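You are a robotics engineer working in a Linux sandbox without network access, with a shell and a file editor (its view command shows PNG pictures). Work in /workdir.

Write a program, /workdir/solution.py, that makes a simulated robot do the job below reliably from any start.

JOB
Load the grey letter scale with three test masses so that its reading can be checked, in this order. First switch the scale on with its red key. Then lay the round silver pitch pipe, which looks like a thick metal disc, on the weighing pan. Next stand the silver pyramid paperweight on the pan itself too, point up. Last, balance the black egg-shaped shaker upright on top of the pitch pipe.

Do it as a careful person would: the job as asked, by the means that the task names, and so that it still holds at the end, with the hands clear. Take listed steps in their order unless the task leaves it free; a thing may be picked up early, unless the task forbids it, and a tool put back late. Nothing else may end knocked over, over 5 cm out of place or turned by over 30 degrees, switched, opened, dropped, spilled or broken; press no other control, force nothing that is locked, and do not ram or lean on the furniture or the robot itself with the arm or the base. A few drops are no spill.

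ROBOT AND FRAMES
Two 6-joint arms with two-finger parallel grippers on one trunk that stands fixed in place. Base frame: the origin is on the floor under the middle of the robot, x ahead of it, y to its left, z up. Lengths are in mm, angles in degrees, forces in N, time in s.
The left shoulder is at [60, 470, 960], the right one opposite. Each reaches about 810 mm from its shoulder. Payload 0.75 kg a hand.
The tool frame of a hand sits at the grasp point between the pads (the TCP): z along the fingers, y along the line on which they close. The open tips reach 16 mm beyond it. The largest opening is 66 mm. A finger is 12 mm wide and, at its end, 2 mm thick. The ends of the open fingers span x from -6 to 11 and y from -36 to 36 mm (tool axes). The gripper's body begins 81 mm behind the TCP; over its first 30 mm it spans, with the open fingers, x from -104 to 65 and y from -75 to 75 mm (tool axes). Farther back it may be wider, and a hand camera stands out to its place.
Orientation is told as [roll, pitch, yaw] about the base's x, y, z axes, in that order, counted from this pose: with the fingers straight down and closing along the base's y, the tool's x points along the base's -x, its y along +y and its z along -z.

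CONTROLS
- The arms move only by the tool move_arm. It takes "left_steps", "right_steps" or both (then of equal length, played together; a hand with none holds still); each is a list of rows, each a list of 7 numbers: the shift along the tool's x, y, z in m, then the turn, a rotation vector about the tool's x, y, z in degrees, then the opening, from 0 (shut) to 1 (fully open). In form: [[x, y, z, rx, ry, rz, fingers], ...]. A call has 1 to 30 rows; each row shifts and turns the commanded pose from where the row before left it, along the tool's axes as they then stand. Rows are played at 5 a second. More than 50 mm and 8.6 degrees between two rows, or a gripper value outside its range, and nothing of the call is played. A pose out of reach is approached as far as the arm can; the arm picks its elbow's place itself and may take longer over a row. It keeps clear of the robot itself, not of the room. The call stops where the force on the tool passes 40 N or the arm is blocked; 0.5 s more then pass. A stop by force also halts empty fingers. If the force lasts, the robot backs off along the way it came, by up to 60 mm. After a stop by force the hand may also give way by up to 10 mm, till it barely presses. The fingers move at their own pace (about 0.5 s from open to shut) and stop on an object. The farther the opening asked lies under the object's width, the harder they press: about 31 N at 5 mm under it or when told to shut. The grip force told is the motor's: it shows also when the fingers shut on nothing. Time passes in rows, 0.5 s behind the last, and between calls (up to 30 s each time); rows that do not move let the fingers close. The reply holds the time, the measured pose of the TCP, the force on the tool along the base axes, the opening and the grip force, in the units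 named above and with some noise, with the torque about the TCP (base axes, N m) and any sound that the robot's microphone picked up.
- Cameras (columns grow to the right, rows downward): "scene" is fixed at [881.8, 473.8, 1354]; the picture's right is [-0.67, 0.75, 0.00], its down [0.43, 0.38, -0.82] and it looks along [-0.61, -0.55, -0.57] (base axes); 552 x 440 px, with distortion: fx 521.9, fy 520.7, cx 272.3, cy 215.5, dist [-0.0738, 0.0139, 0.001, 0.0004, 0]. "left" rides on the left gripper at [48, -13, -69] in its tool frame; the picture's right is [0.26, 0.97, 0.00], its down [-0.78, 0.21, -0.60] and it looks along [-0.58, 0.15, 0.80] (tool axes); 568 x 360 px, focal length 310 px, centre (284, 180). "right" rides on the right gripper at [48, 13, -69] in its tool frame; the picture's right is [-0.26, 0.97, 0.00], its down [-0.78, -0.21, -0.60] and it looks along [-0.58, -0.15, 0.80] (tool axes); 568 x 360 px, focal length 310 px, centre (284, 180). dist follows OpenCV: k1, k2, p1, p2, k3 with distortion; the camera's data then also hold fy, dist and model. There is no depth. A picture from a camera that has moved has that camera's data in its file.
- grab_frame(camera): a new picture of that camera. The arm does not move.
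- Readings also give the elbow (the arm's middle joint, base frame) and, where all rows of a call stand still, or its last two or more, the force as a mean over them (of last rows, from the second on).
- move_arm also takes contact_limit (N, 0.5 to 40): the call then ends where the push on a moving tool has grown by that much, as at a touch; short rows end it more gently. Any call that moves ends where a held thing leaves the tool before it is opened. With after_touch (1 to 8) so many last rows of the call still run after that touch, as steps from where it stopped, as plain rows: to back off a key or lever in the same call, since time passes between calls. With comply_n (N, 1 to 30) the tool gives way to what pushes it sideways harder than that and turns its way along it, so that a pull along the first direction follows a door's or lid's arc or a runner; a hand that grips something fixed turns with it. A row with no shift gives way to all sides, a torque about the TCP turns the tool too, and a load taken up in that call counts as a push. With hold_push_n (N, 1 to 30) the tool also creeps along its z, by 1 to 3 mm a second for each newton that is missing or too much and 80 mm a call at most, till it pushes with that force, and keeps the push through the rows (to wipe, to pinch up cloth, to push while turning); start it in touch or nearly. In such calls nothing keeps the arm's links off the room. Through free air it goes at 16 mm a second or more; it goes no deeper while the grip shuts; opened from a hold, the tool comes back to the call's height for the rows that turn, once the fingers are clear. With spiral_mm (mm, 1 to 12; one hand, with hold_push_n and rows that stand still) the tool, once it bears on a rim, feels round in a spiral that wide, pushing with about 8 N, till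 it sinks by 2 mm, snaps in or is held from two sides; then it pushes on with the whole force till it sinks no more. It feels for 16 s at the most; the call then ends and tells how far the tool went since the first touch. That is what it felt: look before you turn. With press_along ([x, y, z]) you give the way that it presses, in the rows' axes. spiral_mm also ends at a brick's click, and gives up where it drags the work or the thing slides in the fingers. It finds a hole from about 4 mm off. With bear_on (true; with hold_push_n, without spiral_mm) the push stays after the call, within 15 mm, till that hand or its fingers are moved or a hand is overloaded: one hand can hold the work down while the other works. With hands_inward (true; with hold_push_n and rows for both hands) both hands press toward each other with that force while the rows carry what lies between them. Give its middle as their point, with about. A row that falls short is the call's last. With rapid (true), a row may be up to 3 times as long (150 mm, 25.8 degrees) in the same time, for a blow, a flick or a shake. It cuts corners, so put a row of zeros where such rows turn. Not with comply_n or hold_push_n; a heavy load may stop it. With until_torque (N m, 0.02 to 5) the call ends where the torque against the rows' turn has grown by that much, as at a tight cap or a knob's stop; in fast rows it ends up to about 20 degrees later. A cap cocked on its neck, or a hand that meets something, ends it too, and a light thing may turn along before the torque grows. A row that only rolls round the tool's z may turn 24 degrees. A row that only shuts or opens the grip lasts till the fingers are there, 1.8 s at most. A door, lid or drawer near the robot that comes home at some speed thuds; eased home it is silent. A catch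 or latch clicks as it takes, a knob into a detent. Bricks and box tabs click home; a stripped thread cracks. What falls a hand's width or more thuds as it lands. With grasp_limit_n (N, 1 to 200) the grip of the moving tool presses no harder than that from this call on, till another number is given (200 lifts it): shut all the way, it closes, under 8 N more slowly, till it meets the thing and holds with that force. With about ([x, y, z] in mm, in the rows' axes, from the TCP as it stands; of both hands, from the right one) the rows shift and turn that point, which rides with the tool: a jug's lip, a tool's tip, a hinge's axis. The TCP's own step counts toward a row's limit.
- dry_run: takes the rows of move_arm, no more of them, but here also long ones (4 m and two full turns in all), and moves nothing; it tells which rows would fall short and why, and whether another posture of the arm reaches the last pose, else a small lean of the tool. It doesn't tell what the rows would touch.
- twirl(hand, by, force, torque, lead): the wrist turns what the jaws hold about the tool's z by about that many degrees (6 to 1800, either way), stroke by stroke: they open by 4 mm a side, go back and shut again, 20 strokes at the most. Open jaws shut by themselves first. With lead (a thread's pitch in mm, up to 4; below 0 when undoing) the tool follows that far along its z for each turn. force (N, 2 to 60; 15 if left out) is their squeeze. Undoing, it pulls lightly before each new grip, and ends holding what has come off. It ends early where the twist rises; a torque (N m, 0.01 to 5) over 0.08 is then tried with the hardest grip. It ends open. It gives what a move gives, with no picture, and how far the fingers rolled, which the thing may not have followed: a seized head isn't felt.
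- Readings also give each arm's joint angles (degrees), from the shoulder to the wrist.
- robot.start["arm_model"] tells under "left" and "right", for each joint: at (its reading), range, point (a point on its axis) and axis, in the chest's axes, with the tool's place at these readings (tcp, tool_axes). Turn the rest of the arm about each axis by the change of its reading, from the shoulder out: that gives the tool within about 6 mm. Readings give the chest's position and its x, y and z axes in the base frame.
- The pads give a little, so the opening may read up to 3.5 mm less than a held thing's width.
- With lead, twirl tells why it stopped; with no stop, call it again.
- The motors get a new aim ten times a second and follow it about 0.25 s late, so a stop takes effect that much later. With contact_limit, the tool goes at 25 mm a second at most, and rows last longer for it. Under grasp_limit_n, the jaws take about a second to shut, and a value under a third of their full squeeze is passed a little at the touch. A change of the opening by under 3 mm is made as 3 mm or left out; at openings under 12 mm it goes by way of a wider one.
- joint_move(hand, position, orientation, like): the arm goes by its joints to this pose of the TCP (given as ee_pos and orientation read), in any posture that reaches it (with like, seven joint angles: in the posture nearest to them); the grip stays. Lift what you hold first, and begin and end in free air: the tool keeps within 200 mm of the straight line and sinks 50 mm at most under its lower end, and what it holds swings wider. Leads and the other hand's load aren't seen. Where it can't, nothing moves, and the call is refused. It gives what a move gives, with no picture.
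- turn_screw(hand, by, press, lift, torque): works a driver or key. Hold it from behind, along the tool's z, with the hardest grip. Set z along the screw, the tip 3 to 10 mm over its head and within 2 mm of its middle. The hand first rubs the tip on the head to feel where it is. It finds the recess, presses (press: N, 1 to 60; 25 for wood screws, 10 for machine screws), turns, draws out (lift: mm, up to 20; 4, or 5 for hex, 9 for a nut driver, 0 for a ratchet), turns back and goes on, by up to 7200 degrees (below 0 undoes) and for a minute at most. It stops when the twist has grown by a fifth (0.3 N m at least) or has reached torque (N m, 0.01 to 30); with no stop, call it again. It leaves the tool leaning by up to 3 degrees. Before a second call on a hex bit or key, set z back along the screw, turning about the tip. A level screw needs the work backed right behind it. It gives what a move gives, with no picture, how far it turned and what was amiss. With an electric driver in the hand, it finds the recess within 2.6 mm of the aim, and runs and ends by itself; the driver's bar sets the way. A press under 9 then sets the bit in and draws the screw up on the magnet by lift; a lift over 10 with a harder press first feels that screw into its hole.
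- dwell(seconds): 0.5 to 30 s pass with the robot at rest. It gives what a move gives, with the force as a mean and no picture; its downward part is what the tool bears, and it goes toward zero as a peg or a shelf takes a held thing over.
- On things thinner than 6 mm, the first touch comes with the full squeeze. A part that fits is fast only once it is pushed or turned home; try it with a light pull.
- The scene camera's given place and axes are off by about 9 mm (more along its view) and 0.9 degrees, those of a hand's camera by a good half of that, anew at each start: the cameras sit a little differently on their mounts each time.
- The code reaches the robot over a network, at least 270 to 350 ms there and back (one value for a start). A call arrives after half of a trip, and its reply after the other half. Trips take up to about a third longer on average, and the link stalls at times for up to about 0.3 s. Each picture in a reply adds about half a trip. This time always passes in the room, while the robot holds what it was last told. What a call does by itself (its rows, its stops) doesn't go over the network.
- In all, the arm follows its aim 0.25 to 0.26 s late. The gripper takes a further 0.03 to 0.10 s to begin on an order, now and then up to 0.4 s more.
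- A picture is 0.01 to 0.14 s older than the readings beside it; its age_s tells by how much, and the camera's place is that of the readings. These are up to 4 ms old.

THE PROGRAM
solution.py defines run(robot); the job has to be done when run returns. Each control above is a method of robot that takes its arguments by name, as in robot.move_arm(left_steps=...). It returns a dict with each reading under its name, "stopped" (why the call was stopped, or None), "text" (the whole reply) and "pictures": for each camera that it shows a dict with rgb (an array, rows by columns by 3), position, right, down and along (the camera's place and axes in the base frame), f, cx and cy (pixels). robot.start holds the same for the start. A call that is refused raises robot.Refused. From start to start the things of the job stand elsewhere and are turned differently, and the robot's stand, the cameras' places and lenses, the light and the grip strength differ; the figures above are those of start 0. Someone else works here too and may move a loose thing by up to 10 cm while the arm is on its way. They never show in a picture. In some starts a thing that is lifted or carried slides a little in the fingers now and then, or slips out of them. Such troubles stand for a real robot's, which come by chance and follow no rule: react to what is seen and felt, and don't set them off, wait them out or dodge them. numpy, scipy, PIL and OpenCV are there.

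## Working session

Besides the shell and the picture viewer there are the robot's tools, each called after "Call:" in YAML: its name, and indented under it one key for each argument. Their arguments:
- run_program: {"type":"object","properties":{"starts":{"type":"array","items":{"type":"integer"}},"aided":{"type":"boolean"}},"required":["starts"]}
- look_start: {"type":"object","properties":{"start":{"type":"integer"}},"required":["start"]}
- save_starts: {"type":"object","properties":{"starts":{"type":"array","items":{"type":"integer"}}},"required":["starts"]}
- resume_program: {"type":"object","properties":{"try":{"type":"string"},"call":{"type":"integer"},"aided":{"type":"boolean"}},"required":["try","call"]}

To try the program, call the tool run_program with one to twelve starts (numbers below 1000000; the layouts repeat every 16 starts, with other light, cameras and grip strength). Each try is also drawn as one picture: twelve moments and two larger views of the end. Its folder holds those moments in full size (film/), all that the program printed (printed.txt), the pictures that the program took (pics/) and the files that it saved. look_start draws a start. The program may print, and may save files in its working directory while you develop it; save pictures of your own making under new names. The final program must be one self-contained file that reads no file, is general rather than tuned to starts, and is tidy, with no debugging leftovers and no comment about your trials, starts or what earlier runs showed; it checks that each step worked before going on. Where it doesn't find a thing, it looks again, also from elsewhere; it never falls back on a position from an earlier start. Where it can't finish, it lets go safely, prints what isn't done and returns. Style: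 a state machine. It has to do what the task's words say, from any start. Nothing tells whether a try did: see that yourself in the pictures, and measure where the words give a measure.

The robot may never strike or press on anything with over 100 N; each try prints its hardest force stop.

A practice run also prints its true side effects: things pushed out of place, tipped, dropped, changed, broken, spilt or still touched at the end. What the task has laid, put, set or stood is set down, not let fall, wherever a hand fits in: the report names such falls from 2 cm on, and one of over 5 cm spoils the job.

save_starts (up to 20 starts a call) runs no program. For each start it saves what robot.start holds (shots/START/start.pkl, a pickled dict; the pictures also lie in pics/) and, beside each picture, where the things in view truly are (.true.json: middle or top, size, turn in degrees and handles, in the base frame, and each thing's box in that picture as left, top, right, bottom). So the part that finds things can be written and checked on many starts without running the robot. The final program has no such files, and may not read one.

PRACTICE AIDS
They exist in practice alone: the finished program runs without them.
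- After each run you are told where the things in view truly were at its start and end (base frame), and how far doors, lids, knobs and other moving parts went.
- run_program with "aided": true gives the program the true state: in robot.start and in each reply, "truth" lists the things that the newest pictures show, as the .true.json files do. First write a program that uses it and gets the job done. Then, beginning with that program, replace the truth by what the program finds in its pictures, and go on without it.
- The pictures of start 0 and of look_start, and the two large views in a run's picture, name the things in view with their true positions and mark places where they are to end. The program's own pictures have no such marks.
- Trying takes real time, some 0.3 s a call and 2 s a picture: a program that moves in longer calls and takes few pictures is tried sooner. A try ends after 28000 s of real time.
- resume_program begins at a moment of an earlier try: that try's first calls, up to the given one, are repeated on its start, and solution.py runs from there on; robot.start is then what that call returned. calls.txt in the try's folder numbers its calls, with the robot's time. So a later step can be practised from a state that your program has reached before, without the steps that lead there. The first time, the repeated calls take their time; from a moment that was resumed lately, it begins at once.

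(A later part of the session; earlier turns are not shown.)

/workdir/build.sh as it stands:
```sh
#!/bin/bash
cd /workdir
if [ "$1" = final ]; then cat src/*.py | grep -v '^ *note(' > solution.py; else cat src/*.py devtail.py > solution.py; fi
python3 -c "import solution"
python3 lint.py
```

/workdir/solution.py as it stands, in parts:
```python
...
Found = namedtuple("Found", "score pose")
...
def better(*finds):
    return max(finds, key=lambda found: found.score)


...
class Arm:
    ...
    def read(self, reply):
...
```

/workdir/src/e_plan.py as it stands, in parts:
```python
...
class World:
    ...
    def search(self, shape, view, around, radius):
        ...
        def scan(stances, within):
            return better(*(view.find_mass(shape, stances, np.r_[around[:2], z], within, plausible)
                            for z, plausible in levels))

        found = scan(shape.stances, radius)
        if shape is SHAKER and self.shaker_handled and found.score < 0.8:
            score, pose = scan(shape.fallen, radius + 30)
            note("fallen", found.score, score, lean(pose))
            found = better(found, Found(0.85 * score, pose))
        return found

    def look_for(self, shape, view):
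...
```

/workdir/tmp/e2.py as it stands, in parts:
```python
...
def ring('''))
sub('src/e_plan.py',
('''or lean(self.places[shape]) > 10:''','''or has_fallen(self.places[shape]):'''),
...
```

```bash
cd /workdir && cat hack3.py; cat devtail.py; cat n.sh; ls runs | tail -8; sed -n 1,200p runs/020_start25/notes.txt | cut -c1-160 | grep -n -v -E 'sunk|hold' | sed -n 30,140p
```

```text
def _lay(self,t0,t1,dyaw,eyaw):
    arm,world=self.arm,self.world
    if not hasattr(self,'home'): self.home=apply(world.scale,(-150,-150,-33) if arm.side=='left' else (-190,-40,-33))
    out=heading(world.places[SHAKER][:3,3]-arm.shoulder); yaw=out+dyaw
    self.grasp=Grasp(0,yaw,t0)
    self.travel(arm.within_reach(standing_off(self.grasp_pose())))
    self.take()
    c=world.places[SHAKER][:3,3]+20.5*UP
    R=hand_axes(out+eyaw,t1)@hand_axes(yaw,t0).T
    end=frame(R,self.home-R@c)@arm.pose
    end=shifted(end,(world.desk-apply(end@self.held,SHAKER.skin)[:,2].min())*UP)
    arm.move(shifted(arm.pose,25*UP),shifted(end,20*UP),shifted(end,2*UP),speed=60)
    arm.lower(apply(end,TIPS)[2],5)
    try: self.let_go()
    finally: t=_TRUTH['tall hand shaker']; note('LAID',t1-t0,eyaw,t['tilt'],t['centre'])
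_CASES={'left':[(-20,47,0,70),(-44,51,0,50),(20,-44,0,0),(45,-44,70,0)],'right':[(-20,47,-90,-30),(-44,51,-90,-60),(30,-35,-60,-90)]}
def _choose(self):
    world=self.world; self.mass=SHAKER
    t=_TRUTH['tall hand shaker']; note('TRUE',t['tilt'],t['centre'],'believed',SHAKER in world.places and (round(lean(world.places[SHAKER])),round(wrap(heading(world.places[SHAKER][:3,2])-heading(world.places[SHAKER][:3,3]-self.arm.shoulder)))))
    if SHAKER not in world.places: return self.seek
    if has_fallen(world.places[SHAKER]): return self.approach
    if not _CASES[self.arm.side]: return self.finish
    self.setbacks=12; self.inspect(SHAKER); _lay(self,*_CASES[self.arm.side].pop(0))
    return self.choose
Job.choose=_choose


# ======== development recorder (not part of the final program)
import pickle as _pk, traceback as _tb, builtins as _bi
_LOG=[]; _VIEWS=[]; _NOTES=[]; _JOB=[None]; _TRUTH={}
np.set_printoptions(linewidth=200,suppress=True,precision=1)
def note(*a):
    _NOTES.append('[%d] '%len(_LOG)+' '.join('%.2f'%x if isinstance(x,(float,np.floating)) else str(x) for x in a))
def print(*a): note('PRINT',*a); _bi.print(*a)
class _Rec:
    def __init__(s,r): s._r=r; s.start=r.start; s.Refused=r.Refused; _LOG.append(('start',{},r.start,None)); s._t(r.start)
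    def _t(s,r):
        for t in r.get('truth') or []: _TRUTH[t['name']]=t
    def __getattr__(s,n):
        def f(**k):
            r=getattr(s._r,n)(**k); s._t(r); j=_JOB[0]
            _LOG.append((n,k,r,None if j is None or j.arm.command is None else dict(cmd=j.arm.command,sag=j.arm.sag.copy(),fr=j.arm.friction.copy(),drift=j.arm.drift.copy(),off=j.arm.offsets.copy(),held=j.held,mass=j.mass and j.mass.name)))
            extra=[l for l in r['text'].split('\n') if not l.startswith(('left','right','time','chest','taken','stops so','stopped in'))]
            if extra and n!='dry_run': note('TEXT',extra)
            return r
        return f
_vi=View.__init__
def _init(s,picture,pose):
    _vi(s,picture,pose); j=_JOB[0]
    if picture['rgb'].dtype==np.uint8:
        import sys
        fr=sys._getframe(1); names=[]
        while fr and len(names)<5: names.append(fr.f_code.co_name); fr=fr.f_back
        _VIEWS.append((s.__dict__,picture,len(_LOG),dict(_TRUTH),{k.name:v.copy() for k,v in (j.world.places if j.world else {}).items()},names,j.mass and j.mass.name))
View.__init__=_init
def _del(s): s.image=s._softened=None; s.free=s.free>0
View.__del__=_del
def run(robot):
    j=_JOB[0]=Job(_Rec(robot))
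    try: j.run()
    except Exception: print(_tb.format_exc()[-700:])
    finally:
        _pk.dump(dict(log=_LOG,views=[dict(pic=p,pose=v['pose'],free=v['free']>0,call=c,truth=t,places=pl,by=by,mass=m) for v,p,c,t,pl,by,m in _VIEWS],scale=j.world and j.world.scale,side=j.arm and j.arm.side,mount=j.arm and j.arm.mount),open('log.pkl','wb'))
        open('notes.txt','w').write('\n'.join(_NOTES)+'\n')
#!/bin/bash
# compact notes: n.sh run [grep -v pattern]
cat /workdir/runs/$1/notes.txt | grep -v -E "${2:-^$}" | sed -E 's/^\[[0-9]*\] (sunk|key) / /; s/^\[[0-9]*\] (look|scale|else|off|hold|grasp|down|grip)/\1/; s/pitch pipe/pipe/; s/paperweight/pyr/; s/STATE /#/' | tr '\n' ';' | sed 's/  */ /g; s/\[ /[/g'; echo
019_start0
019_start12
019_start2
019_start3
019_start8
019_start9
020_start25
020_start27
32:[41] STATE _choose
33:[41] TRUE 67 [451.0, 314.0, 828.0] believed (67, -121)
34:[41] STATE approach
35:[41] grasp shaker [17 39 27]
36:[43] look S paperweight 0.80 [-4 -3  0]
37:[44] fallen 0.26 0.97 66.23
38:[44] look H shaker 0.82 [ 0 -2  0]
39:[44] grasp shaker [17 39 27]
40:[44] STATE take
41:[46] fallen 0.25 0.96 63.78
42:[46] look H shaker 0.82 [-1 -1  0]
43:[46] off -2.05
44:[48] fallen 0.21 0.78 69.79
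45:[48] look H shaker 0.67 [0 1 2]
46:[48] fallen 0.45 0.78 69.79
47:[48] else 0.67 [-0.3  1.1  1.9]
48:[48] off 0.33
49:[49] down [-1.8  1.  -1.6]
50:[51] grip 52.80 0.74 [ 0.9  1.4 -0.2]
51:[51] STATE carry
52:[52] STOP stopped in row 6 (left hand): the held thing left the tool; the commanded pose is now the 
53:[52] PRINT Setback: the load slipped
54:[52] STATE recover
55:[52] BIG SLIDE 0.00 53.81
56:[56] fallen 0.00 0.49 41.33
57:[56] look H shaker 0.41 [ 29 -49  11]
58:[56] fallen 0.40 0.77 99.75
59:[56] else 0.66 [ 39.6 -11.2  30.9]
60:[56] PRINT Setback: the shaker is not to be seen where it was
61:[56] STATE recover
62:[58] STATE _choose
63:[58] TRUE 102 [585.0, 357.0, 823.0] believed False
64:[58] STATE seek
65:[60] fallen 0.54 0.58 97.75
66:[60] seek 0.54 [567.1 343.2 795.6]
67:[62] fallen 0.26 0.36 43.83
68:[62] seek 0.30 [324.8  31.4 821.1]
69:[64] fallen 0.46 0.48 42.02
70:[64] seek 0.46 [305.5  32.5 811.3]
71:[66] fallen 0.27 0.40 101.54
72:[66] seek 0.34 [ 458.1 -188.5  827.8]
73:[68] fallen 0.33 0.38 100.46
74:[68] seek 0.33 [558.  -61.2 795.6]
75:[71] fallen 0.40 0.78 95.80
76:[71] seek 0.66 [542.  341.8 828. ]
77:[73] fallen 0.41 0.64 97.42
78:[73] seek 0.54 [543.2 342.4 827.4]
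79:[75] fallen 0.37 0.58 42.36
80:[75] seek 0.49 [212.4  32.  805.9]
81:[77] fallen 0.17 0.38 100.18
82:[77] seek 0.32 [285.5 -19.4 827.2]
83:[79] fallen 0.31 0.45 68.20
84:[79] seek 0.39 [ 431.5 -135.   813. ]
85:[81] fallen 0.33 0.33 38.79
86:[81] seek 0.33 [706.5 417.1 795.6]
87:[83] fallen 0.48 0.79 95.91
88:[83] seek 0.67 [543.9 340.6 828.9]
89:[85] fallen 0.56 0.76 98.40
90:[85] seek 0.64 [545.3 341.4 826.3]
91:[85] fallen 0.54 0.58 97.75
92:[85] seek 0.54 [567.1 343.2 795.6]
93:[85] STATE _choose
94:[85] TRUE 102 [585.0, 357.0, 823.0] believed (0, 14)
95:[87] fallen 0.42 0.76 99.67
96:[87] look H shaker 0.65 [-23  -2  34]
97:[87] fallen 0.42 0.76 99.67
98:[87] else 0.65 [-23.4  -1.7  33.9]
99:[92] fallen 0.00 0.30 40.22
100:[92] look H shaker 0.26 [ 54 -10 -22]
101:[92] fallen 0.32 0.30 40.22
102:[92] else 0.32 [ 41.2  -2.6 -33.9]
103:[92] PRINT Setback: the shaker is not to be seen where it was
104:[92] STATE recover
105:[93] STATE _choose
106:[93] TRUE 102 [585.0, 357.0, 823.0] believed False
107:[93] STATE seek
108:[95] fallen 0.55 0.61 42.67
109:[95] seek 0.55 [567.2 343.2 795.6]
110:[97] fallen 0.26 0.34 41.07
111:[97] seek 0.29 [306.2  30.2 806. ]
112:[99] fallen 0.42 0.50 41.58
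113:[99] seek 0.42 [311.5  31.  795.6]
114:[101] fallen 0.27 0.38 66.34
115:[101] seek 0.32 [482.8 -63.4 812.5]
116:[103] fallen 0.31 0.37 65.90
117:[103] seek 0.31 [500.7 -61.  813. ]
118:[105] fallen 0.38 0.77 95.74
119:[105] seek 0.65 [542.4 342.1 827.7]
120:[107] fallen 0.42 0.61 97.60
121:[107] seek 0.52 [542.7 342.5 827.5]
122:[109] fallen 0.40 0.62 65.23
123:[109] seek 0.53 [213.1  -4.1 812.7]
124:[111] fallen 0.18 0.38 102.13
125:[111] seek 0.32 [291.1 -24.4 826.6]
126:[113] fallen 0.32 0.44 99.61
127:[113] seek 0.38 [ 413.1 -137.   827.2]
128:[115] fallen 0.26 0.32 39.58
129:[115] seek 0.27 [846.5 212.2 806.7]
130:[117] fallen 0.50 0.79 96.20
131:[117] seek 0.67 [543.7 340.4 829.2]
132:[119] fallen 0.56 0.75 98.41
133:[119] seek 0.64 [545.6 341.8 826.6]
134:[119] fallen 0.55 0.61 42.67
135:[119] seek 0.55 [567.2 343.2 795.6]
136:[119] STATE _choose
137:[119] TRUE 102 [585.0, 357.0, 823.0] believed (0, 14)
138:[121] fallen 0.41 0.78 99.39
139:[121] look H shaker 0.66 [-23  -1  34]
140:[121] fallen 0.41 0.78 99.39
141:[121] else 0.66 [-23.4  -1.2  33.5]
142:[124] fallen 0.34 0.75 99.47
```

```bash
cd /workdir && ./build.sh && tail -5 solution.py && cat views.py && cat dev.py
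```

```text
name trouble 1156
name trouble 1155
unused set()
long [] lines 1556
    try: j.run()
    except Exception: print(_tb.format_exc()[-700:])
    finally:
        _pk.dump(dict(log=_LOG,views=[dict(pic=p,pose=v['pose'],free=v['free']>0,call=c,truth=t,places=pl,by=by,mass=m) for v,p,c,t,pl,by,m in _VIEWS],scale=j.world and j.world.scale,side=j.arm and j.arm.side,mount=j.arm and j.arm.mount),open('log.pkl','wb'))
        open('notes.txt','w').write('\n'.join(_NOTES)+'\n')
# usage: views.py run firstcall lastcall [cols] [scale]
import sys
from util import *
d=load(sys.argv[1]); a,b=int(sys.argv[2]),int(sys.argv[3])
V=[v for v in d['views'] if a<=v['call']<=b]
g=lambda im:(255*(im/255.)**.7)
sheet([g(v['pic']['rgb']) for v in V],int(sys.argv[4]) if len(sys.argv)>4 else 3,scale=float(sys.argv[5]) if len(sys.argv)>5 else .8,labels=['%d %s'%(v['call'],v['by'][1]) for v in V])
import json,pickle,time,sys,glob
from util import *
exec(''.join(open(n).read() for n in sorted(glob.glob('src/*.py'))))
np.set_printoptions(linewidth=200,suppress=True,precision=2)
NAMES={PIPE:'pitch pipe',PAPERWEIGHT:'pyramid paperweight',SHAKER:'tall hand shaker'}
def truth_pose(T,sh):
    if sh is SCALE: t=T['letter scale weighing pan']; return standing(t['top'],t['yaw'])
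    t=T[NAMES[sh]]; return standing(np.r_[t['centre'][:2],t['foot_top_z'][0]],t['yaw'])
def overlay(v,sh,pose,S=280,mm=50):
    c=apply(pose,[0,0,sh.height*.4]); k=S/2/(mm*v.pixels_per_mm(c)); u=v.project(c)
    A=np.array([[k,0,S/2-k*u[0]],[0,k,S/2-k*u[1]]]); im=cv2.warpAffine(v.image,A,(S,S),flags=cv2.INTER_CUBIC)
    im=(255*(np.clip(im,0,255)/255)**.7).astype(np.uint8)
    for p in v.project(sh.edges(pose,v.eye).points): cv2.circle(im,tuple(((A@np.r_[p,1])*16).round().astype(int)),14,(0,255,0),-1,cv2.LINE_AA,4)
    return im
def scene_view(s):
    d=pickle.load(open(f'shots/{s}/start.pkl','rb')); T={t['name']:t for t in json.load(open(f'shots/{s}/pics/000_scene.true.json'))['things']}
    p=d['pictures']['scene']; v=View(p,camera_pose(p))
    f=v.refine(SCALE,v.find_scale(np.arange(700,950,12.)).pose,(20,20,20,.7,.7,5),8); S=truth_pose(T,SCALE)
    v.pose=S@inverse(f.pose)@v.pose
    return v,T
def logged(v):
    w=View(v['pic'],v['pose']); w.free=v['free'].astype(np.float32); return w
BYNAME={s.name:s for s in MASSES}
def to_mine(d):
    T={t['name']:t for t in d['log'][0][2]['truth']}
    return d['scale']@inverse(truth_pose(T,SCALE))
```

```bash
cd /workdir && cat > tmp/k.py <<'EOF'
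s=open('src/e_plan.py').read()
old='''            found = better(found, Found(0.85 * score, pose))
        return found
'''
new='''            if 0.85 * score > found.score:  # with so many poses to try, a match comes easier
                return Found(score - 0.06, pose)
        return found
'''
assert old in s
open('src/e_plan.py','w').write(s.replace(old,new))
EOF
python3 - < tmp/k.py && ./build.sh && grep -c "_CASES" solution.py; grep -n "0.85 \* score" solution.py
```

```text
name trouble 1157
name trouble 1156
unused set()
long [] lines 1557
0
871:            if 0.85 * score > found.score:  # with so many poses to try, a match comes easier
```

Call:
run_program:
  starts: [36,37,38,39,40,41,42,43]
  aided: false

```text
start 36: the program ran to its end; ended at 223 s after 144 calls; force stops 0; side effects: none; picture: runs/021_start36/film.png
truly, at the start (base frame, mm): letter scale power key middle [442.0, -247.0, 830.0], slid to -0.0 (shut 0.0, open 3.0); pitch pipe middle [357.0, -167.0, 814.0], turned 0.0 degrees; letter scale weighing pan top [472.0, -343.0, 839.0], turned 177.0 degrees; pyramid paperweight middle [619.0, -416.0, 842.0], turned -97.0 degrees; tall hand shaker middle [617.0, -289.0, 840.0], turned 44.0 degrees; letter scale pan middle [472.0, -343.0, 837.0], slid to -0.0 (shut -1.0, open 6.0); letter scale cord middle [354.0, -588.0, 823.0]; internet router pairing key middle [451.0, -535.0, 840.0], slid to -0.0 (shut 0.0, open 3.0); letter scale tare key middle [414.0, -245.0, 830.0], slid to -0.0 (shut 0.0, open 3.0); internet router power switch middle [450.0, -568.0, 843.0], turned to 24.0 degrees (shut 0.0, open 24.0); letter scale middle [473.0, -318.0, 817.0], turned 177.0 degrees; internet router right aerial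 middle [431.0, -641.0, 888.0], turned to 0.0 degrees (shut 0.0, open 80.0); letter scale plug middle [332.0, -717.0, 936.0], turned 177.0 degrees; internet router middle [519.0, -581.0, 822.0], turned 177.0 degrees; work room light switch middle [131.0, -717.0, 1167.0], turned to 24.0 degrees (shut 0.0, open 24.0); paper shredder feed lid middle [72.0, -506.0, 693.0], turned to -0.0 degrees (shut 0.0, open 95.0)
truly, at the end (base frame, mm): letter scale power key middle [442.0, -247.0, 830.0], slid to -0.0 (shut 0.0, open 3.0); pitch pipe middle [430.0, -319.0, 846.0], turned -30.0 degrees; letter scale weighing pan top [472.0, -343.0, 838.0], turned 177.0 degrees; pyramid paperweight middle [510.0, -368.0, 874.0], turned -88.0 degrees; tall hand shaker middle [430.0, -319.0, 888.0], turned 44.0 degrees; letter scale tare key middle [414.0, -245.0, 830.0], slid to -0.0 (shut 0.0, open 3.0); letter scale pan middle [472.0, -343.0, 836.0], slid to 0.8 (shut -1.0, open 6.0); letter scale middle [473.0, -318.0, 817.0], turned 177.0 degrees; internet router pairing key middle [451.0, -535.0, 840.0], slid to -0.0 (shut 0.0, open 3.0); letter scale cord middle [354.0, -588.0, 823.0]; internet router power switch middle [450.0, -568.0, 843.0], turned to 24.0 degrees (shut 0.0, open 24.0); work room light switch middle [131.0, -717.0, 1167.0], turned to 24.0 degrees (shut 0.0, open 24.0); internet router right aerial middle [431.0, -641.0, 888.0], turned to 0.0 degrees (shut 0.0, open 80.0); letter scale plug middle [332.0, -717.0, 936.0], turned 177.0 degrees; internet router middle [519.0, -581.0, 822.0], turned 177.0 degrees
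truly, parts that move: letter scale power key slides from 0 (shut) to 3 (open) mm: -0 at the start, -0 to 2.6 on the way, -0 at the end; letter scale pan slides from -1 (shut) to 6 (open) mm: -0 at the start, -0 to 2.6 on the way, 0.8 at the end; internet router pairing key slides from 0 (shut) to 3 (open) mm: -0 at the start, -0 to -0 on the way, -0 at the end; letter scale tare key slides from 0 (shut) to 3 (open) mm: -0 at the start, -0 to -0 on the way, -0 at the end; internet router power switch turns from 0 (shut) to 24 (open) degrees: 24 at the start, 24 to 24 on the way, 24 at the end; internet router right aerial turns from 0 (shut) to 80 (open) degrees: 0 at the start, 0 to 0 on the way, 0 at the end; work room light switch turns from 0 (shut) to 24 (open) degrees: 24 at the start, 24 to 24 on the way, 24 at the end; paper shredder feed lid turns from 0 (shut) to 95 (open) degrees: -0 at the start, -0 to -0 on the way, -0 at the end
The scale is on and loaded.

start 37: the program ran to its end; ended at 228 s after 143 calls; force stops 0; side effects: none; picture: runs/021_start37/film.png
truly, at the start (base frame, mm): letter scale power key middle [399.0, 153.0, 817.0], slid to -0.0 (shut 0.0, open 3.0); pitch pipe middle [318.0, 87.0, 801.0], turned 60.0 degrees; letter scale weighing pan top [493.0, 113.0, 826.0], turned -133.0 degrees; pyramid paperweight middle [547.0, 245.0, 829.0], turned -125.0 degrees; tall hand shaker middle [472.0, 322.0, 827.0], turned -134.0 degrees; letter scale tare key middle [380.0, 132.0, 817.0], slid to -0.0 (shut 0.0, open 3.0); letter scale pan middle [493.0, 113.0, 824.0], slid to -0.0 (shut -1.0, open 6.0); letter scale middle [474.0, 130.0, 804.0], turned -133.0 degrees; internet router pairing key middle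 [625.0, -26.0, 827.0], slid to -0.0 (shut 0.0, open 3.0); letter scale cord middle [603.0, -135.0, 810.0]; internet router power switch middle [649.0, -49.0, 830.0], turned to 24.0 degrees (shut 0.0, open 24.0); internet router right aerial middle [693.0, -111.0, 875.0], turned to 0.0 degrees (shut 0.0, open 80.0); internet router middle [705.0, -5.0, 809.0], turned -133.0 degrees; certificate middle [631.0, 339.0, 794.0], its own corners [[607.0, 466.0, 794.0], [504.0, 359.0, 794.0], [656.0, 213.0, 795.0], [758.0, 320.0, 794.0]], 100% lying open; paper shredder start key middle [205.0, -235.0, 675.0], slid to -0.0 (shut 0.0, open 3.0); paper shredder feed lid middle [358.0, -297.0, 680.0], turned to -0.0 degrees (shut 0.0, open 95.0)
truly, at the end (base frame, mm): letter scale power key middle [400.0, 153.0, 817.0], slid to -0.0 (shut 0.0, open 3.0); pitch pipe middle [448.0, 96.0, 834.0], turned 110.0 degrees; letter scale weighing pan top [493.0, 113.0, 826.0], turned -133.0 degrees; pyramid paperweight middle [519.0, 124.0, 862.0], turned -175.0 degrees; tall hand shaker middle [447.0, 96.0, 876.0], turned -155.0 degrees; letter scale tare key middle [380.0, 132.0, 817.0], slid to -0.0 (shut 0.0, open 3.0); letter scale middle [474.0, 130.0, 804.0], turned -133.0 degrees; letter scale pan middle [493.0, 113.0, 824.0], slid to 0.8 (shut -1.0, open 6.0); paper shredder power switch middle [157.0, -286.0, 678.0], turned to -0.0 degrees (shut 0.0, open 24.0); paper shredder start key middle [205.0, -235.0, 675.0], slid to -0.0 (shut 0.0, open 3.0)
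truly, parts that move: letter scale power key slides from 0 (shut) to 3 (open) mm: -0 at the start, -0 to 3 on the way, -0 at the end; letter scale tare key slides from 0 (shut) to 3 (open) mm: -0 at the start, -0 to -0 on the way, -0 at the end; letter scale pan slides from -1 (shut) to 6 (open) mm: -0 at the start, -0 to 2.8 on the way, 0.8 at the end; internet router pairing key slides from 0 (shut) to 3 (open) mm: -0 at the start, -0 to -0 on the way, -0 at the end; internet router power switch turns from 0 (shut) to 24 (open) degrees: 24 at the start, 24 to 24 on the way, 24 at the end; internet router right aerial turns from 0 (shut) to 80 (open) degrees: 0 at the start, 0 to 0 on the way, 0 at the end; paper shredder start key slides from 0 (shut) to 3 (open) mm: -0 at the start, -0 to -0 on the way, -0 at the end; paper shredder feed lid turns from 0 (shut) to 95 (open) degrees: -0 at the start, -0 to -0 on the way, -0 at the end
The scale is on and loaded.

start 38: the program ran to its end; ended at 231 s after 149 calls; force stops 0; side effects: none; picture: runs/021_start38/film.png
truly, at the start (base frame, mm): letter scale power key middle [470.0, 47.0, 823.0], slid to -0.0 (shut 0.0, open 3.0); pitch pipe middle [318.0, 20.0, 807.0], turned -138.0 degrees; letter scale weighing pan top [560.0, 1.0, 832.0], turned -137.0 degrees; pyramid paperweight middle [655.0, 94.0, 835.0], turned -133.0 degrees; tall hand shaker middle [492.0, 180.0, 833.0], turned -106.0 degrees; letter scale tare key middle [450.0, 28.0, 823.0], slid to -0.0 (shut 0.0, open 3.0); letter scale middle [543.0, 19.0, 810.0], turned -137.0 degrees; letter scale pan middle [560.0, 1.0, 830.0], slid to -0.0 (shut -1.0, open 6.0); certificate middle [713.0, 219.0, 799.0], its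 own corners [[696.0, 346.0, 799.0], [587.0, 246.0, 799.0], [729.0, 92.0, 800.0], [838.0, 192.0, 799.0]], 100% lying open; paper shredder start key middle [252.0, -328.0, 681.0], slid to -0.0 (shut 0.0, open 3.0)
truly, at the end (base frame, mm): letter scale power key middle [470.0, 47.0, 823.0], slid to -0.0 (shut 0.0, open 3.0); pitch pipe middle [515.0, -14.0, 839.0], turned -148.0 degrees; letter scale weighing pan top [560.0, 1.0, 831.0], turned -137.0 degrees; pyramid paperweight middle [574.0, 48.0, 867.0], turned -143.0 degrees; tall hand shaker middle [518.0, -15.0, 881.0], turned -96.0 degrees; paper shredder start key middle [252.0, -328.0, 681.0], slid to -0.0 (shut 0.0, open 3.0); paper shredder power switch middle [201.0, -376.0, 684.0], turned to -0.0 degrees (shut 0.0, open 24.0)
truly, parts that move: letter scale power key slides from 0 (shut) to 3 (open) mm: -0 at the start, -0 to 2.9 on the way, -0 at the end; letter scale tare key slides from 0 (shut) to 3 (open) mm: -0 at the start, -0 to -0 on the way, -0 at the end; letter scale pan slides from -1 (shut) to 6 (open) mm: -0 at the start, -0 to 2.8 on the way, 0.8 at the end; paper shredder start key slides from 0 (shut) to 3 (open) mm: -0 at the start, -0 to -0 on the way, -0 at the end; paper shredder power switch turns from 0 (shut) to 24 (open) degrees: -0 at the start, -0 to -0 on the way, -0 at the end; internet router pairing key slides from 0 (shut) to 3 (open) mm: -0 at the start, -0 to -0 on the way, -0 at the end; internet router power switch turns from 0 (shut) to 24 (open) degrees: 24 at the start, 24 to 24 on the way, 24 at the end; counter right top drawer slides from 0 (shut) to 360 (open) mm: 0 at the start, 0 to 0 on the way, 0 at the end
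The scale is on and loaded.

start 39: the program ran to its end; ended at 510 s after 266 calls; force stops 22, the hardest at 56 N; side effects: crystal award tipped; pyramid paperweight was let fall 3 cm into its place; picture: runs/021_start39/film.png
truly, at the start (base frame, mm): letter scale power key middle [383.0, -213.0, 823.0], slid to -0.0 (shut 0.0, open 3.0); pitch pipe middle [278.0, -223.0, 807.0], turned -19.0 degrees; letter scale weighing pan top [416.0, -308.0, 832.0], turned 179.0 degrees; pyramid paperweight middle [558.0, -408.0, 835.0], turned -56.0 degrees; tall hand shaker middle [549.0, -138.0, 833.0], turned 89.0 degrees; letter scale tare key middle [355.0, -212.0, 823.0], slid to -0.0 (shut 0.0, open 3.0); internet router pairing key middle [401.0, -500.0, 833.0], slid to -0.0 (shut 0.0, open 3.0); internet router right aerial middle [383.0, -607.0, 881.0], turned to 0.0 degrees (shut 0.0, open 80.0); internet router power switch middle [400.0, -533.0, 836.0], turned to 24.0 degrees (shut 0.0, open 24.0); letter scale plug middle [286.0, -685.0, 929.0], turned 179.0 degrees; letter scale pan middle [416.0, -308.0, 830.0], slid to -0.0 (shut -1.0, open 6.0); letter scale cord middle [305.0, -557.0, 816.0]; letter scale middle [416.0, -283.0, 810.0], turned 179.0 degrees; internet router middle [470.0, -545.0, 815.0], turned 179.0 degrees; internet router left aerial middle [553.0, -611.0, 881.0], turned to 0.0 degrees (shut 0.0, open 80.0)
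truly, at the end (base frame, mm): letter scale power key middle [383.0, -212.0, 823.0], slid to -0.0 (shut 0.0, open 3.0); pitch pipe middle [374.0, -284.0, 840.0], turned -18.0 degrees; letter scale weighing pan top [416.0, -308.0, 832.0], turned 179.0 degrees; pyramid paperweight middle [578.0, -365.0, 816.0], turned -125.0 degrees; tall hand shaker middle [549.0, -138.0, 833.0], turned 89.0 degrees; letter scale plug middle [286.0, -685.0, 929.0], turned 179.0 degrees; internet router right aerial middle [383.0, -607.0, 881.0], turned to 0.0 degrees (shut 0.0, open 80.0); letter scale cord middle [305.0, -556.0, 816.0]; internet router power switch middle [400.0, -533.0, 836.0], turned to 24.0 degrees (shut 0.0, open 24.0); internet router pairing key middle [401.0, -500.0, 833.0], slid to -0.0 (shut 0.0, open 3.0); paper shredder plug middle [-54.0, -677.0, 859.0], turned 179.0 degrees; internet router middle [470.0, -545.0, 815.0], turned 179.0 degrees; internet router left aerial middle [553.0, -611.0, 881.0], turned to 0.0 degrees (shut 0.0, open 80.0)
truly, parts that move: letter scale power key slides from 0 (shut) to 3 (open) mm: -0 at the start, -0 to 2.4 on the way, -0 at the end; letter scale tare key slides from 0 (shut) to 3 (open) mm: -0 at the start, -0 to -0 on the way, -0 at the end; internet router pairing key slides from 0 (shut) to 3 (open) mm: -0 at the start, -0 to -0 on the way, -0 at the end; internet router right aerial turns from 0 (shut) to 80 (open) degrees: 0 at the start, 0 to 0 on the way, 0 at the end; internet router power switch turns from 0 (shut) to 24 (open) degrees: 24 at the start, 24 to 24 on the way, 24 at the end; letter scale pan slides from -1 (shut) to 6 (open) mm: -0 at the start, -0 to 2.3 on the way, 0.2 at the end; internet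 router left aerial turns from 0 (shut) to 80 (open) degrees: 0 at the start, 0 to 0 on the way, 0 at the end; counter right top drawer slides from 0 (shut) to 360 (open) mm: 0 at the start, 0 to 0 on the way, 0 at the end
Setback: the load slipped
Setback: the load slipped
Setback: the paperweight is not to be seen where it was
Setback: the paperweight is not to be seen where it was
Setback: the paperweight is not to be seen where it was
Setback: the arm was stopped on its way
Setback: the arm was stopped on its way
Setback: the arm was stopped on its way
Setback: the arm was stopped on its way
Setback: the arm was stopped on its way
Setback: the arm was stopped on its way
Setback: the arm was stopped on its way
Setback: the arm was stopped on its way
Setback: the arm was stopped on its way
Setback: the arm was stopped on its way
Setback: the arm was stopped on its way
Setback: the arm was stopped on its way
Setback: the arm was stopped on its way
Setback: the arm was stopped on its way
Setback: the arm was stopped on its way
Setback: the arm was stopped on its way
Setback: the arm was stopped on its way
Setback: the arm was stopped on its way
Setback: the arm was stopped on its way
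Setback: the arm was stopped on its way
Setback: the arm was stopped on its way
Setback: the arm was stopped on its way
Not done: the paperweight is not on the pan; the shaker is not on the pitch pipe; the last look has not confirmed the load

start 40: the program ran to its end; ended at 238 s after 145 calls; force stops 0; side effects: none; picture: runs/021_start40/film.png
truly, at the start (base frame, mm): letter scale power key middle [409.0, 112.0, 832.0], slid to -0.0 (shut 0.0, open 3.0); pitch pipe middle [396.0, -24.0, 816.0], turned 122.0 degrees; letter scale weighing pan top [502.0, 73.0, 841.0], turned -133.0 degrees; pyramid paperweight middle [623.0, 159.0, 844.0], turned -115.0 degrees; tall hand shaker middle [551.0, 209.0, 842.0], turned 69.0 degrees; letter scale tare key middle [390.0, 91.0, 832.0], slid to -0.0 (shut 0.0, open 3.0); letter scale middle [484.0, 90.0, 819.0], turned -133.0 degrees; letter scale pan middle [502.0, 73.0, 839.0], slid to -0.0 (shut -1.0, open 6.0); internet router pairing key middle [636.0, -65.0, 842.0], slid to -0.0 (shut 0.0, open 3.0); letter scale cord middle [615.0, -174.0, 824.0]; internet router power switch middle [661.0, -88.0, 845.0], turned to 24.0 degrees (shut 0.0, open 24.0); certificate middle [639.0, 301.0, 808.0], its own corners [[613.0, 427.0, 808.0], [511.0, 319.0, 808.0], [664.0, 175.0, 809.0], [766.0, 283.0, 808.0]], 100% lying open; internet router right aerial middle [705.0, -149.0, 890.0], turned to 0.0 degrees (shut 0.0, open 80.0); paper shredder start key middle [218.0, -277.0, 690.0], slid to -0.0 (shut 0.0, open 3.0); letter scale plug middle [699.0, -273.0, 938.0], turned -133.0 degrees; paper shredder feed lid middle [372.0, -338.0, 694.0], turned to -0.0 degrees (shut 0.0, open 95.0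)
truly, at the end (base frame, mm): letter scale power key middle [409.0, 112.0, 832.0], slid to -0.0 (shut 0.0, open 3.0); pitch pipe middle [458.0, 57.0, 848.0], turned -167.0 degrees; letter scale weighing pan top [502.0, 73.0, 840.0], turned -133.0 degrees; pyramid paperweight middle [528.0, 104.0, 876.0], turned -115.0 degrees; tall hand shaker middle [460.0, 55.0, 890.0], turned -2.0 degrees; letter scale tare key middle [390.0, 91.0, 832.0], slid to -0.0 (shut 0.0, open 3.0); work room light switch middle [571.0, -428.0, 1168.0], turned to 24.0 degrees (shut 0.0, open 24.0); paper shredder start key middle [218.0, -277.0, 690.0], slid to -0.0 (shut 0.0, open 3.0); paper shredder power switch middle [170.0, -328.0, 693.0], turned to -0.0 degrees (shut 0.0, open 24.0); paper shredder plug middle [468.0, -523.0, 868.0], turned -133.0 degrees; letter scale middle [484.0, 90.0, 819.0], turned -133.0 degrees; letter scale pan middle [502.0, 73.0, 838.0], slid to 0.8 (shut -1.0, open 6.0)
truly, parts that move: letter scale power key slides from 0 (shut) to 3 (open) mm: -0 at the start, -0 to 3 on the way, -0 at the end; letter scale tare key slides from 0 (shut) to 3 (open) mm: -0 at the start, -0 to -0 on the way, -0 at the end; letter scale pan slides from -1 (shut) to 6 (open) mm: -0 at the start, -0 to 3.7 on the way, 0.8 at the end; internet router pairing key slides from 0 (shut) to 3 (open) mm: -0 at the start, -0 to -0 on the way, -0 at the end; internet router power switch turns from 0 (shut) to 24 (open) degrees: 24 at the start, 24 to 24 on the way, 24 at the end; internet router right aerial turns from 0 (shut) to 80 (open) degrees: 0 at the start, 0 to 0 on the way, 0 at the end; paper shredder start key slides from 0 (shut) to 3 (open) mm: -0 at the start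, -0 to -0 on the way, -0 at the end; paper shredder feed lid turns from 0 (shut) to 95 (open) degrees: -0 at the start, -0 to -0 on the way, -0 at the end
Setback: the pitch pipe is not where it was
The scale is on and loaded.

start 41: the program ran to its end; ended at 253 s after 158 calls; force stops 0; side effects: none; picture: runs/021_start41/film.png
truly, at the start (base frame, mm): letter scale power key middle [392.0, 140.0, 827.0], slid to -0.0 (shut 0.0, open 3.0); pitch pipe middle [326.0, 46.0, 811.0], turned 58.0 degrees; letter scale weighing pan top [487.0, 105.0, 836.0], turned -130.0 degrees; pyramid paperweight middle [522.0, 252.0, 839.0], turned 26.0 degrees; tall hand shaker middle [439.0, 323.0, 837.0], turned -88.0 degrees; letter scale tare key middle [374.0, 118.0, 827.0], slid to -0.0 (shut 0.0, open 3.0); letter scale pan middle [487.0, 105.0, 834.0], slid to -0.0 (shut -1.0, open 6.0); letter scale middle [468.0, 121.0, 814.0], turned -130.0 degrees; internet router pairing key middle [627.0, -26.0, 837.0], slid to -0.0 (shut 0.0, open 3.0); letter scale cord middle [612.0, -136.0, 820.0]; internet router power switch middle [653.0, -47.0, 840.0], turned to 24.0 degrees (shut 0.0, open 24.0); certificate middle [612.0, 340.0, 804.0], its own corners [[581.0, 464.0, 803.0], [484.0, 352.0, 804.0], [644.0, 215.0, 804.0], [740.0, 328.0, 804.0]], 100% lying open; internet router right aerial middle [700.0, -107.0, 885.0], turned to 0.0 degrees (shut 0.0, open 80.0); internet router middle [705.0, 0.0, 819.0], turned -130.0 degrees; paper shredder start key middle [220.0, -258.0, 685.0], slid to -0.0 (shut 0.0, open 3.0); paper shredder feed lid middle [376.0, -311.0, 690.0], turned to -0.0 degrees (shut 0.0, open 95.0)
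truly, at the end (base frame, mm): letter scale power key middle [392.0, 140.0, 827.0], slid to -0.0 (shut 0.0, open 3.0); pitch pipe middle [443.0, 87.0, 843.0], turned 109.0 degrees; letter scale weighing pan top [487.0, 106.0, 835.0], turned -130.0 degrees; pyramid paperweight middle [495.0, 151.0, 871.0], turned -14.0 degrees; tall hand shaker middle [443.0, 86.0, 885.0], turned -109.0 degrees; letter scale tare key middle [374.0, 119.0, 827.0], slid to -0.0 (shut 0.0, open 3.0); letter scale middle [468.0, 122.0, 814.0], turned -130.0 degrees; letter scale pan middle [487.0, 106.0, 833.0], slid to 0.8 (shut -1.0, open 6.0); paper shredder power switch middle [175.0, -311.0, 688.0], turned to -0.0 degrees (shut 0.0, open 24.0); paper shredder start key middle [220.0, -258.0, 685.0], slid to -0.0 (shut 0.0, open 3.0); paper shredder plug middle [481.0, -491.0, 863.0], turned -130.0 degrees
truly, parts that move: letter scale power key slides from 0 (shut) to 3 (open) mm: -0 at the start, -0 to 2.4 on the way, -0 at the end; letter scale tare key slides from 0 (shut) to 3 (open) mm: -0 at the start, -0 to -0 on the way, -0 at the end; letter scale pan slides from -1 (shut) to 6 (open) mm: -0 at the start, -0 to 3.7 on the way, 0.8 at the end; internet router pairing key slides from 0 (shut) to 3 (open) mm: -0 at the start, -0 to -0 on the way, -0 at the end; internet router power switch turns from 0 (shut) to 24 (open) degrees: 24 at the start, 24 to 24 on the way, 24 at the end; internet router right aerial turns from 0 (shut) to 80 (open) degrees: 0 at the start, 0 to 0 on the way, 0 at the end; paper shredder start key slides from 0 (shut) to 3 (open) mm: -0 at the start, -0 to -0 on the way, -0 at the end; paper shredder feed lid turns from 0 (shut) to 95 (open)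 degrees: -0 at the start, -0 to -0 on the way, -0 at the end
Setback: the pitch pipe is not to be seen where it was
The scale is on and loaded.

start 42: the program ran to its end; ended at 255 s after 166 calls; force stops 0; side effects: none; picture: runs/021_start42/film.png
truly, at the start (base frame, mm): letter scale power key middle [464.0, 117.0, 834.0], slid to -0.0 (shut 0.0, open 3.0); pitch pipe middle [416.0, 3.0, 818.0], turned 59.0 degrees; letter scale weighing pan top [555.0, 73.0, 843.0], turned -136.0 degrees; pyramid paperweight middle [664.0, 166.0, 846.0], turned 117.0 degrees; tall hand shaker middle [579.0, 256.0, 844.0], turned -13.0 degrees; letter scale tare key middle [444.0, 97.0, 834.0], slid to -0.0 (shut 0.0, open 3.0); letter scale pan middle [555.0, 73.0, 841.0], slid to -0.0 (shut -1.0, open 6.0); letter scale middle [538.0, 91.0, 821.0], turned -136.0 degrees; internet router pairing key middle [682.0, -71.0, 844.0], slid to -0.0 (shut 0.0, open 3.0); letter scale cord middle [656.0, -179.0, 826.0]; paper shredder start key middle [255.0, -263.0, 692.0], slid to -0.0 (shut 0.0, open 3.0); internet router power switch middle [706.0, -95.0, 847.0], turned to 24.0 degrees (shut 0.0, open 24.0); paper shredder feed lid middle [405.0, -331.0, 696.0], turned to -0.0 degrees (shut 0.0, open 95.0); internet router right aerial middle [747.0, -158.0, 892.0], turned to 0.0 degrees (shut 0.0, open 80.0); paper shredder power switch middle [204.0, -311.0, 695.0], turned to -0.0 degrees (shut 0.0, open 24.0); internet router middle [762.0, -53.0, 826.0], turned -136.0 degrees
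truly, at the end (base frame, mm): letter scale power key middle [464.0, 117.0, 834.0], slid to -0.0 (shut 0.0, open 3.0); pitch pipe middle [511.0, 58.0, 850.0], turned 19.0 degrees; letter scale weighing pan top [555.0, 73.0, 842.0], turned -136.0 degrees; pyramid paperweight middle [569.0, 120.0, 878.0], turned 96.0 degrees; tall hand shaker middle [511.0, 56.0, 892.0], turned -34.0 degrees; letter scale tare key middle [444.0, 97.0, 834.0], slid to -0.0 (shut 0.0, open 3.0); paper shredder power switch middle [204.0, -311.0, 695.0], turned to -0.0 degrees (shut 0.0, open 24.0); paper shredder start key middle [255.0, -263.0, 692.0], slid to -0.0 (shut 0.0, open 3.0); work room light switch middle [600.0, -430.0, 1170.0], turned to 24.0 degrees (shut 0.0, open 24.0); paper shredder plug middle [492.0, -520.0, 870.0], turned -136.0 degrees
truly, parts that move: letter scale power key slides from 0 (shut) to 3 (open) mm: -0 at the start, -0 to 2.5 on the way, -0 at the end; letter scale tare key slides from 0 (shut) to 3 (open) mm: -0 at the start, -0 to -0 on the way, -0 at the end; letter scale pan slides from -1 (shut) to 6 (open) mm: -0 at the start, -0 to 2.7 on the way, 0.8 at the end; internet router pairing key slides from 0 (shut) to 3 (open) mm: -0 at the start, -0 to -0 on the way, -0 at the end; paper shredder start key slides from 0 (shut) to 3 (open) mm: -0 at the start, -0 to -0 on the way, -0 at the end; internet router power switch turns from 0 (shut) to 24 (open) degrees: 24 at the start, 24 to 24 on the way, 24 at the end; paper shredder feed lid turns from 0 (shut) to 95 (open) degrees: -0 at the start, -0 to -0 on the way, -0 at the end; internet router right aerial turns from 0 (shut) to 80 (open) degrees: 0 at the start, 0 to 0 on the way, 0 at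 the end
Setback: the load slipped
The scale is on and loaded.

start 43: the program ran to its end; ended at 223 s after 145 calls; force stops 0; side effects: none; picture: runs/021_start43/film.png
truly, at the start (base frame, mm): letter scale power key middle [375.0, -210.0, 816.0], slid to -0.0 (shut 0.0, open 3.0); pitch pipe middle [274.0, -284.0, 800.0], turned -1.0 degrees; letter scale weighing pan top [407.0, -307.0, 825.0], turned 178.0 degrees; pyramid paperweight middle [569.0, -406.0, 828.0], turned 102.0 degrees; tall hand shaker middle [558.0, -219.0, 826.0], turned 69.0 degrees; letter scale tare key middle [347.0, -209.0, 816.0], slid to -0.0 (shut 0.0, open 3.0); letter scale pan middle [407.0, -307.0, 823.0], slid to -0.0 (shut -1.0, open 6.0); internet router pairing key middle [390.0, -498.0, 826.0], slid to -0.0 (shut 0.0, open 3.0); internet router power switch middle [389.0, -532.0, 829.0], turned to 24.0 degrees (shut 0.0, open 24.0); letter scale middle [407.0, -282.0, 803.0], turned 178.0 degrees; internet router right aerial middle [371.0, -605.0, 874.0], turned to 0.0 degrees (shut 0.0, open 80.0); letter scale cord middle [294.0, -554.0, 808.0]; letter scale plug middle [273.0, -682.0, 922.0], turned 178.0 degrees; internet router middle [458.0, -544.0, 808.0], turned 178.0 degrees; internet router left aerial middle [541.0, -611.0, 874.0], turned to 0.0 degrees (shut 0.0, open 80.0); internet router cord middle [545.0, -659.0, 813.0]
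truly, at the end (base frame, mm): letter scale power key middle [375.0, -210.0, 816.0], slid to -0.0 (shut 0.0, open 3.0); pitch pipe middle [366.0, -282.0, 832.0], turned 19.0 degrees; letter scale weighing pan top [407.0, -306.0, 824.0], turned 178.0 degrees; pyramid paperweight middle [448.0, -330.0, 860.0], turned 122.0 degrees; tall hand shaker middle [367.0, -280.0, 874.0], turned 69.0 degrees; letter scale pan middle [407.0, -306.0, 822.0], slid to 0.8 (shut -1.0, open 6.0); letter scale tare key middle [347.0, -209.0, 816.0], slid to -0.0 (shut 0.0, open 3.0); letter scale middle [407.0, -281.0, 803.0], turned 178.0 degrees; internet router pairing key middle [390.0, -498.0, 826.0], slid to -0.0 (shut 0.0, open 3.0); internet router power switch middle [389.0, -532.0, 829.0], turned to 24.0 degrees (shut 0.0, open 24.0); internet router right aerial middle [371.0, -605.0, 874.0], turned to 0.0 degrees (shut 0.0, open 80.0); letter scale cord middle [294.0, -553.0, 808.0]; letter scale plug middle [273.0, -682.0, 922.0], turned 178.0 degrees; internet router middle [458.0, -544.0, 808.0], turned 178.0 degrees
truly, parts that move: letter scale power key slides from 0 (shut) to 3 (open) mm: -0 at the start, -0 to 2.8 on the way, -0 at the end; letter scale tare key slides from 0 (shut) to 3 (open) mm: -0 at the start, -0 to -0 on the way, -0 at the end; letter scale pan slides from -1 (shut) to 6 (open) mm: -0 at the start, -0 to 2.8 on the way, 0.8 at the end; internet router pairing key slides from 0 (shut) to 3 (open) mm: -0 at the start, -0 to -0 on the way, -0 at the end; internet router power switch turns from 0 (shut) to 24 (open) degrees: 24 at the start, 24 to 24 on the way, 24 at the end; internet router right aerial turns from 0 (shut) to 80 (open) degrees: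 0 at the start, 0 to 0 on the way, 0 at the end; internet router left aerial turns from 0 (shut) to 80 (open) degrees: 0 at the start, 0 to 0 on the way, 0 at the end; counter right top drawer slides from 0 (shut) to 360 (open) mm: 0 at the start, 0 to 0 on the way, 0 at the end
The scale is on and loaded.
```

View /workdir/runs/021_start39/film.png

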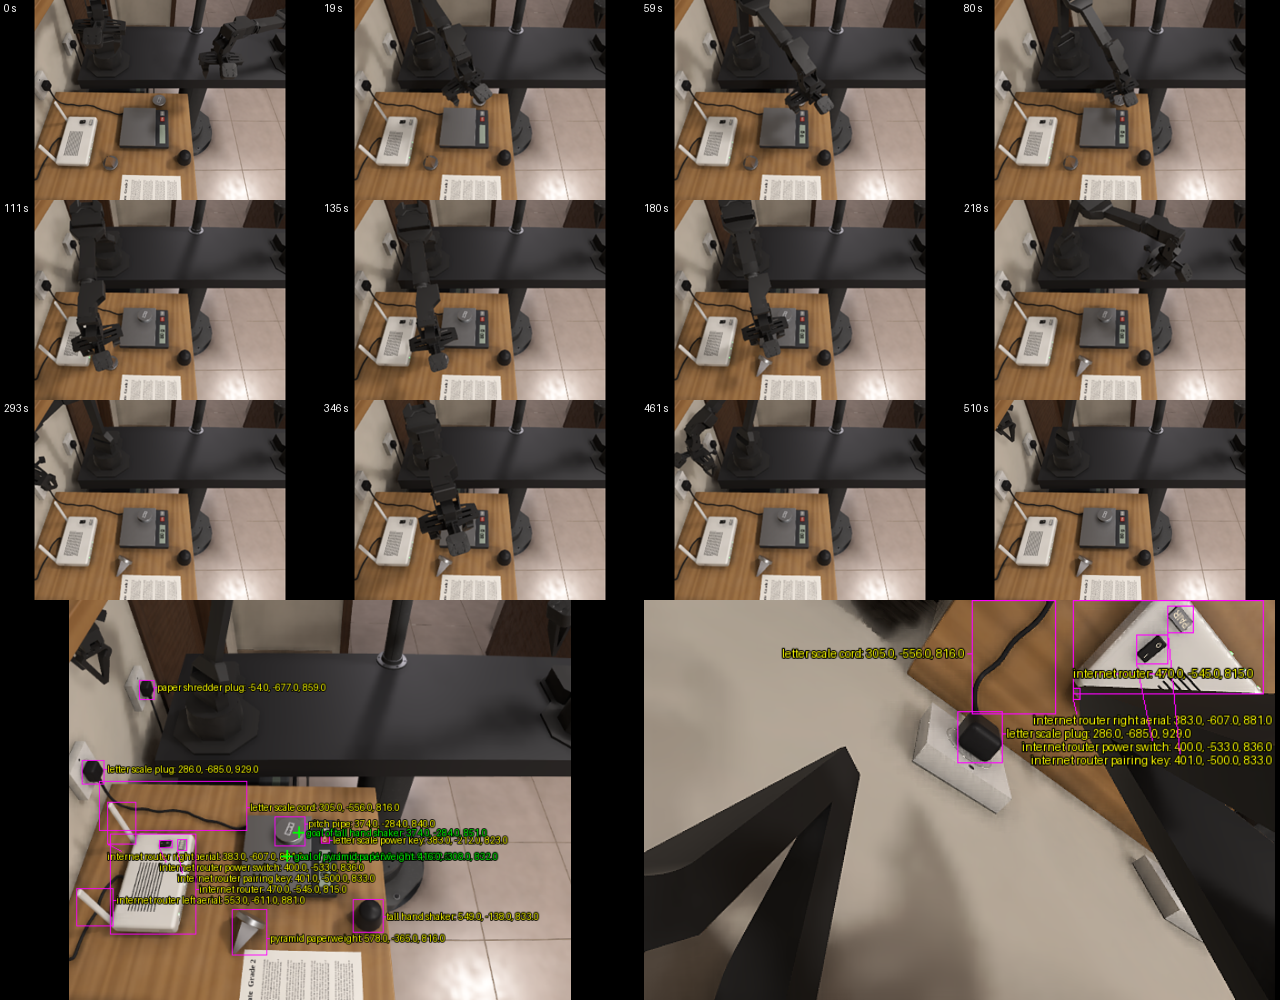

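```bash
cd /workdir && awk -F'[][]' '$2>=62 && $2<=175' runs/021_start39/notes.txt | cut -c1-230 | grep -v 'STATE recover' | head -230
```

```text
[62] look S shaker 0.96 [-2  0 -1]
[62] look S pitch pipe 0.84 [ 0  0 -1]
[63] look H paperweight 0.94 [-1  3 -1]
[63] grasp paperweight [ 3 16  0]
[63] STATE take
[65] look H paperweight 0.91 [-1  0  1]
[65] off 1.66
[67] look H paperweight 0.89 [0 0 1]
[67] off -0.48
[69] sunk -0.1/0.0/7
[70] sunk -0.1/2.1/10
[71] sunk -0.3/4.0/15
[72] down [ 0.9  1.7 -0.3]
[74] grip 53.60 0.55 [-0.1  2.2 -0.6]
[74] STATE carry
[77] hold 53.60 0.30 0.33 -6.4 [-145   94   12]
[78] STOP stopped in row 6 (right hand): the held thing left the tool; the commanded pose is now the
[78] PRINT Setback: the load slipped
[78] BIG SLIDE 0.00 71.82
[84] look H paperweight 0.43 [15 10  0]
[84] else 0.88 [19.5 11.8 -2.4]
[86] STATE choose
[86] STATE approach
[86] grasp paperweight [ 1 11  0]
[89] look S shaker 0.96 [-2  0 -1]
[89] look S pitch pipe 0.83 [ 0  0 -1]
[90] look H paperweight 0.90 [-1  0  1]
[90] grasp paperweight [ 2 11  0]
[90] STATE take
[92] look H paperweight 0.86 [-1  0  0]
[92] off -1.89
[94] look H paperweight 0.84 [0 0 2]
[94] off 1.77
[96] look H paperweight 0.87 [0 0 0]
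[96] off -0.63
[98] sunk 0.0/1.8/10
[99] sunk -0.1/3.8/13
[100] down [ 0.5 -0.4 -0.1]
[102] grip 53.70 0.96 [0.1 1.3 0.8]
[102] STATE carry
[104] hold 53.70 0.89 0.89 0.1 [-134   57   11]
[106] hold 53.70 0.87 0.87 0.1 [-106   45   14]
[107] STOP stopped in row 5 (right hand): the held thing left the tool; the commanded pose is now the
[107] PRINT Setback: the load slipped
[107] BIG SLIDE 0.00 72.45
[112] look H paperweight 0.21 [-5 -5  0]
[112] else 0.42 [131.6  17.6 -33.1]
[112] PRINT Setback: the paperweight is not to be seen where it was
[114] STATE choose
[114] STATE seek
[116] seek 0.51 [ 378.2 -536.1  798.7]
[118] seek 0.59 [ 518.9 -587.1  798.9]
[120] seek 0.50 [ 525.5 -601.5  798.6]
[122] seek 0.56 [ 499.2 -599.3  798.6]
[124] seek 0.48 [ 544.1 -521.9  798.6]
[126] seek 0.51 [ 825.6 -185.1  798.7]
[128] seek 0.35 [ 206.3 -149.9  798.7]
[130] seek 0.51 [ 287.5 -738.   798.6]
[132] seek 0.57 [ 506.5 -562.7  798.3]
[134] seek 0.39 [ 714.8 -353.6  798.5]
[136] seek 0.42 [ 821.6 -185.6  798.6]
[138] seek 0.33 [ 576.6 -151.9  798.8]
[140] seek 0.39 [505.5 -74.6 798.7]
[140] seek 0.51 [ 378.2 -536.1  798.7]
[140] STATE choose
[140] STATE approach
[140] grasp paperweight [  3 -17   0]
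[142] look S shaker 0.97 [-2  0  0]
[142] look S pitch pipe 0.82 [ 0  0 -1]
[143] look H paperweight 0.39 [14 11  0]
[143] else 0.55 [104.5 -33.1  -0.1]
[143] PRINT Setback: the paperweight is not to be seen where it was
[144] STATE choose
[144] STATE seek
[146] seek 0.48 [ 572.9 -361.8  798.6]
[148] seek 0.58 [ 520.9 -599.   798.6]
[150] seek 0.52 [ 524.9 -601.1  798.5]
[152] seek 0.54 [ 495.5 -599.7  798.7]
[154] seek 0.46 [ 544.3 -522.6  798.7]
[156] seek 0.49 [ 825.5 -185.4  798.8]
[158] seek 0.34 [ 558.5 -370.2  798.7]
[160] seek 0.53 [ 288.2 -738.7  798.7]
[162] seek 0.55 [ 504.  -562.6  798.6]
[164] seek 0.40 [ 720.9 -353.2  798.7]
[166] seek 0.43 [ 822.  -185.3  798.6]
[168] seek 0.32 [ 813.1 -244.   798.6]
[170] seek 0.39 [506.1 -74.9 798.8]
[170] seek 0.48 [ 572.9 -361.8  798.6]
[170] STATE choose
[170] STATE approach
[170] grasp paperweight [1 7 0]
[172] look S shaker 0.97 [-2  0 -1]
[173] look H paperweight 0.31 [-4  0  0]
[173] else 0.39 [34.7 15.4 -0.7]
[173] PRINT Setback: the paperweight is not to be seen where it was
[174] STATE choose
[174] STATE seek
```

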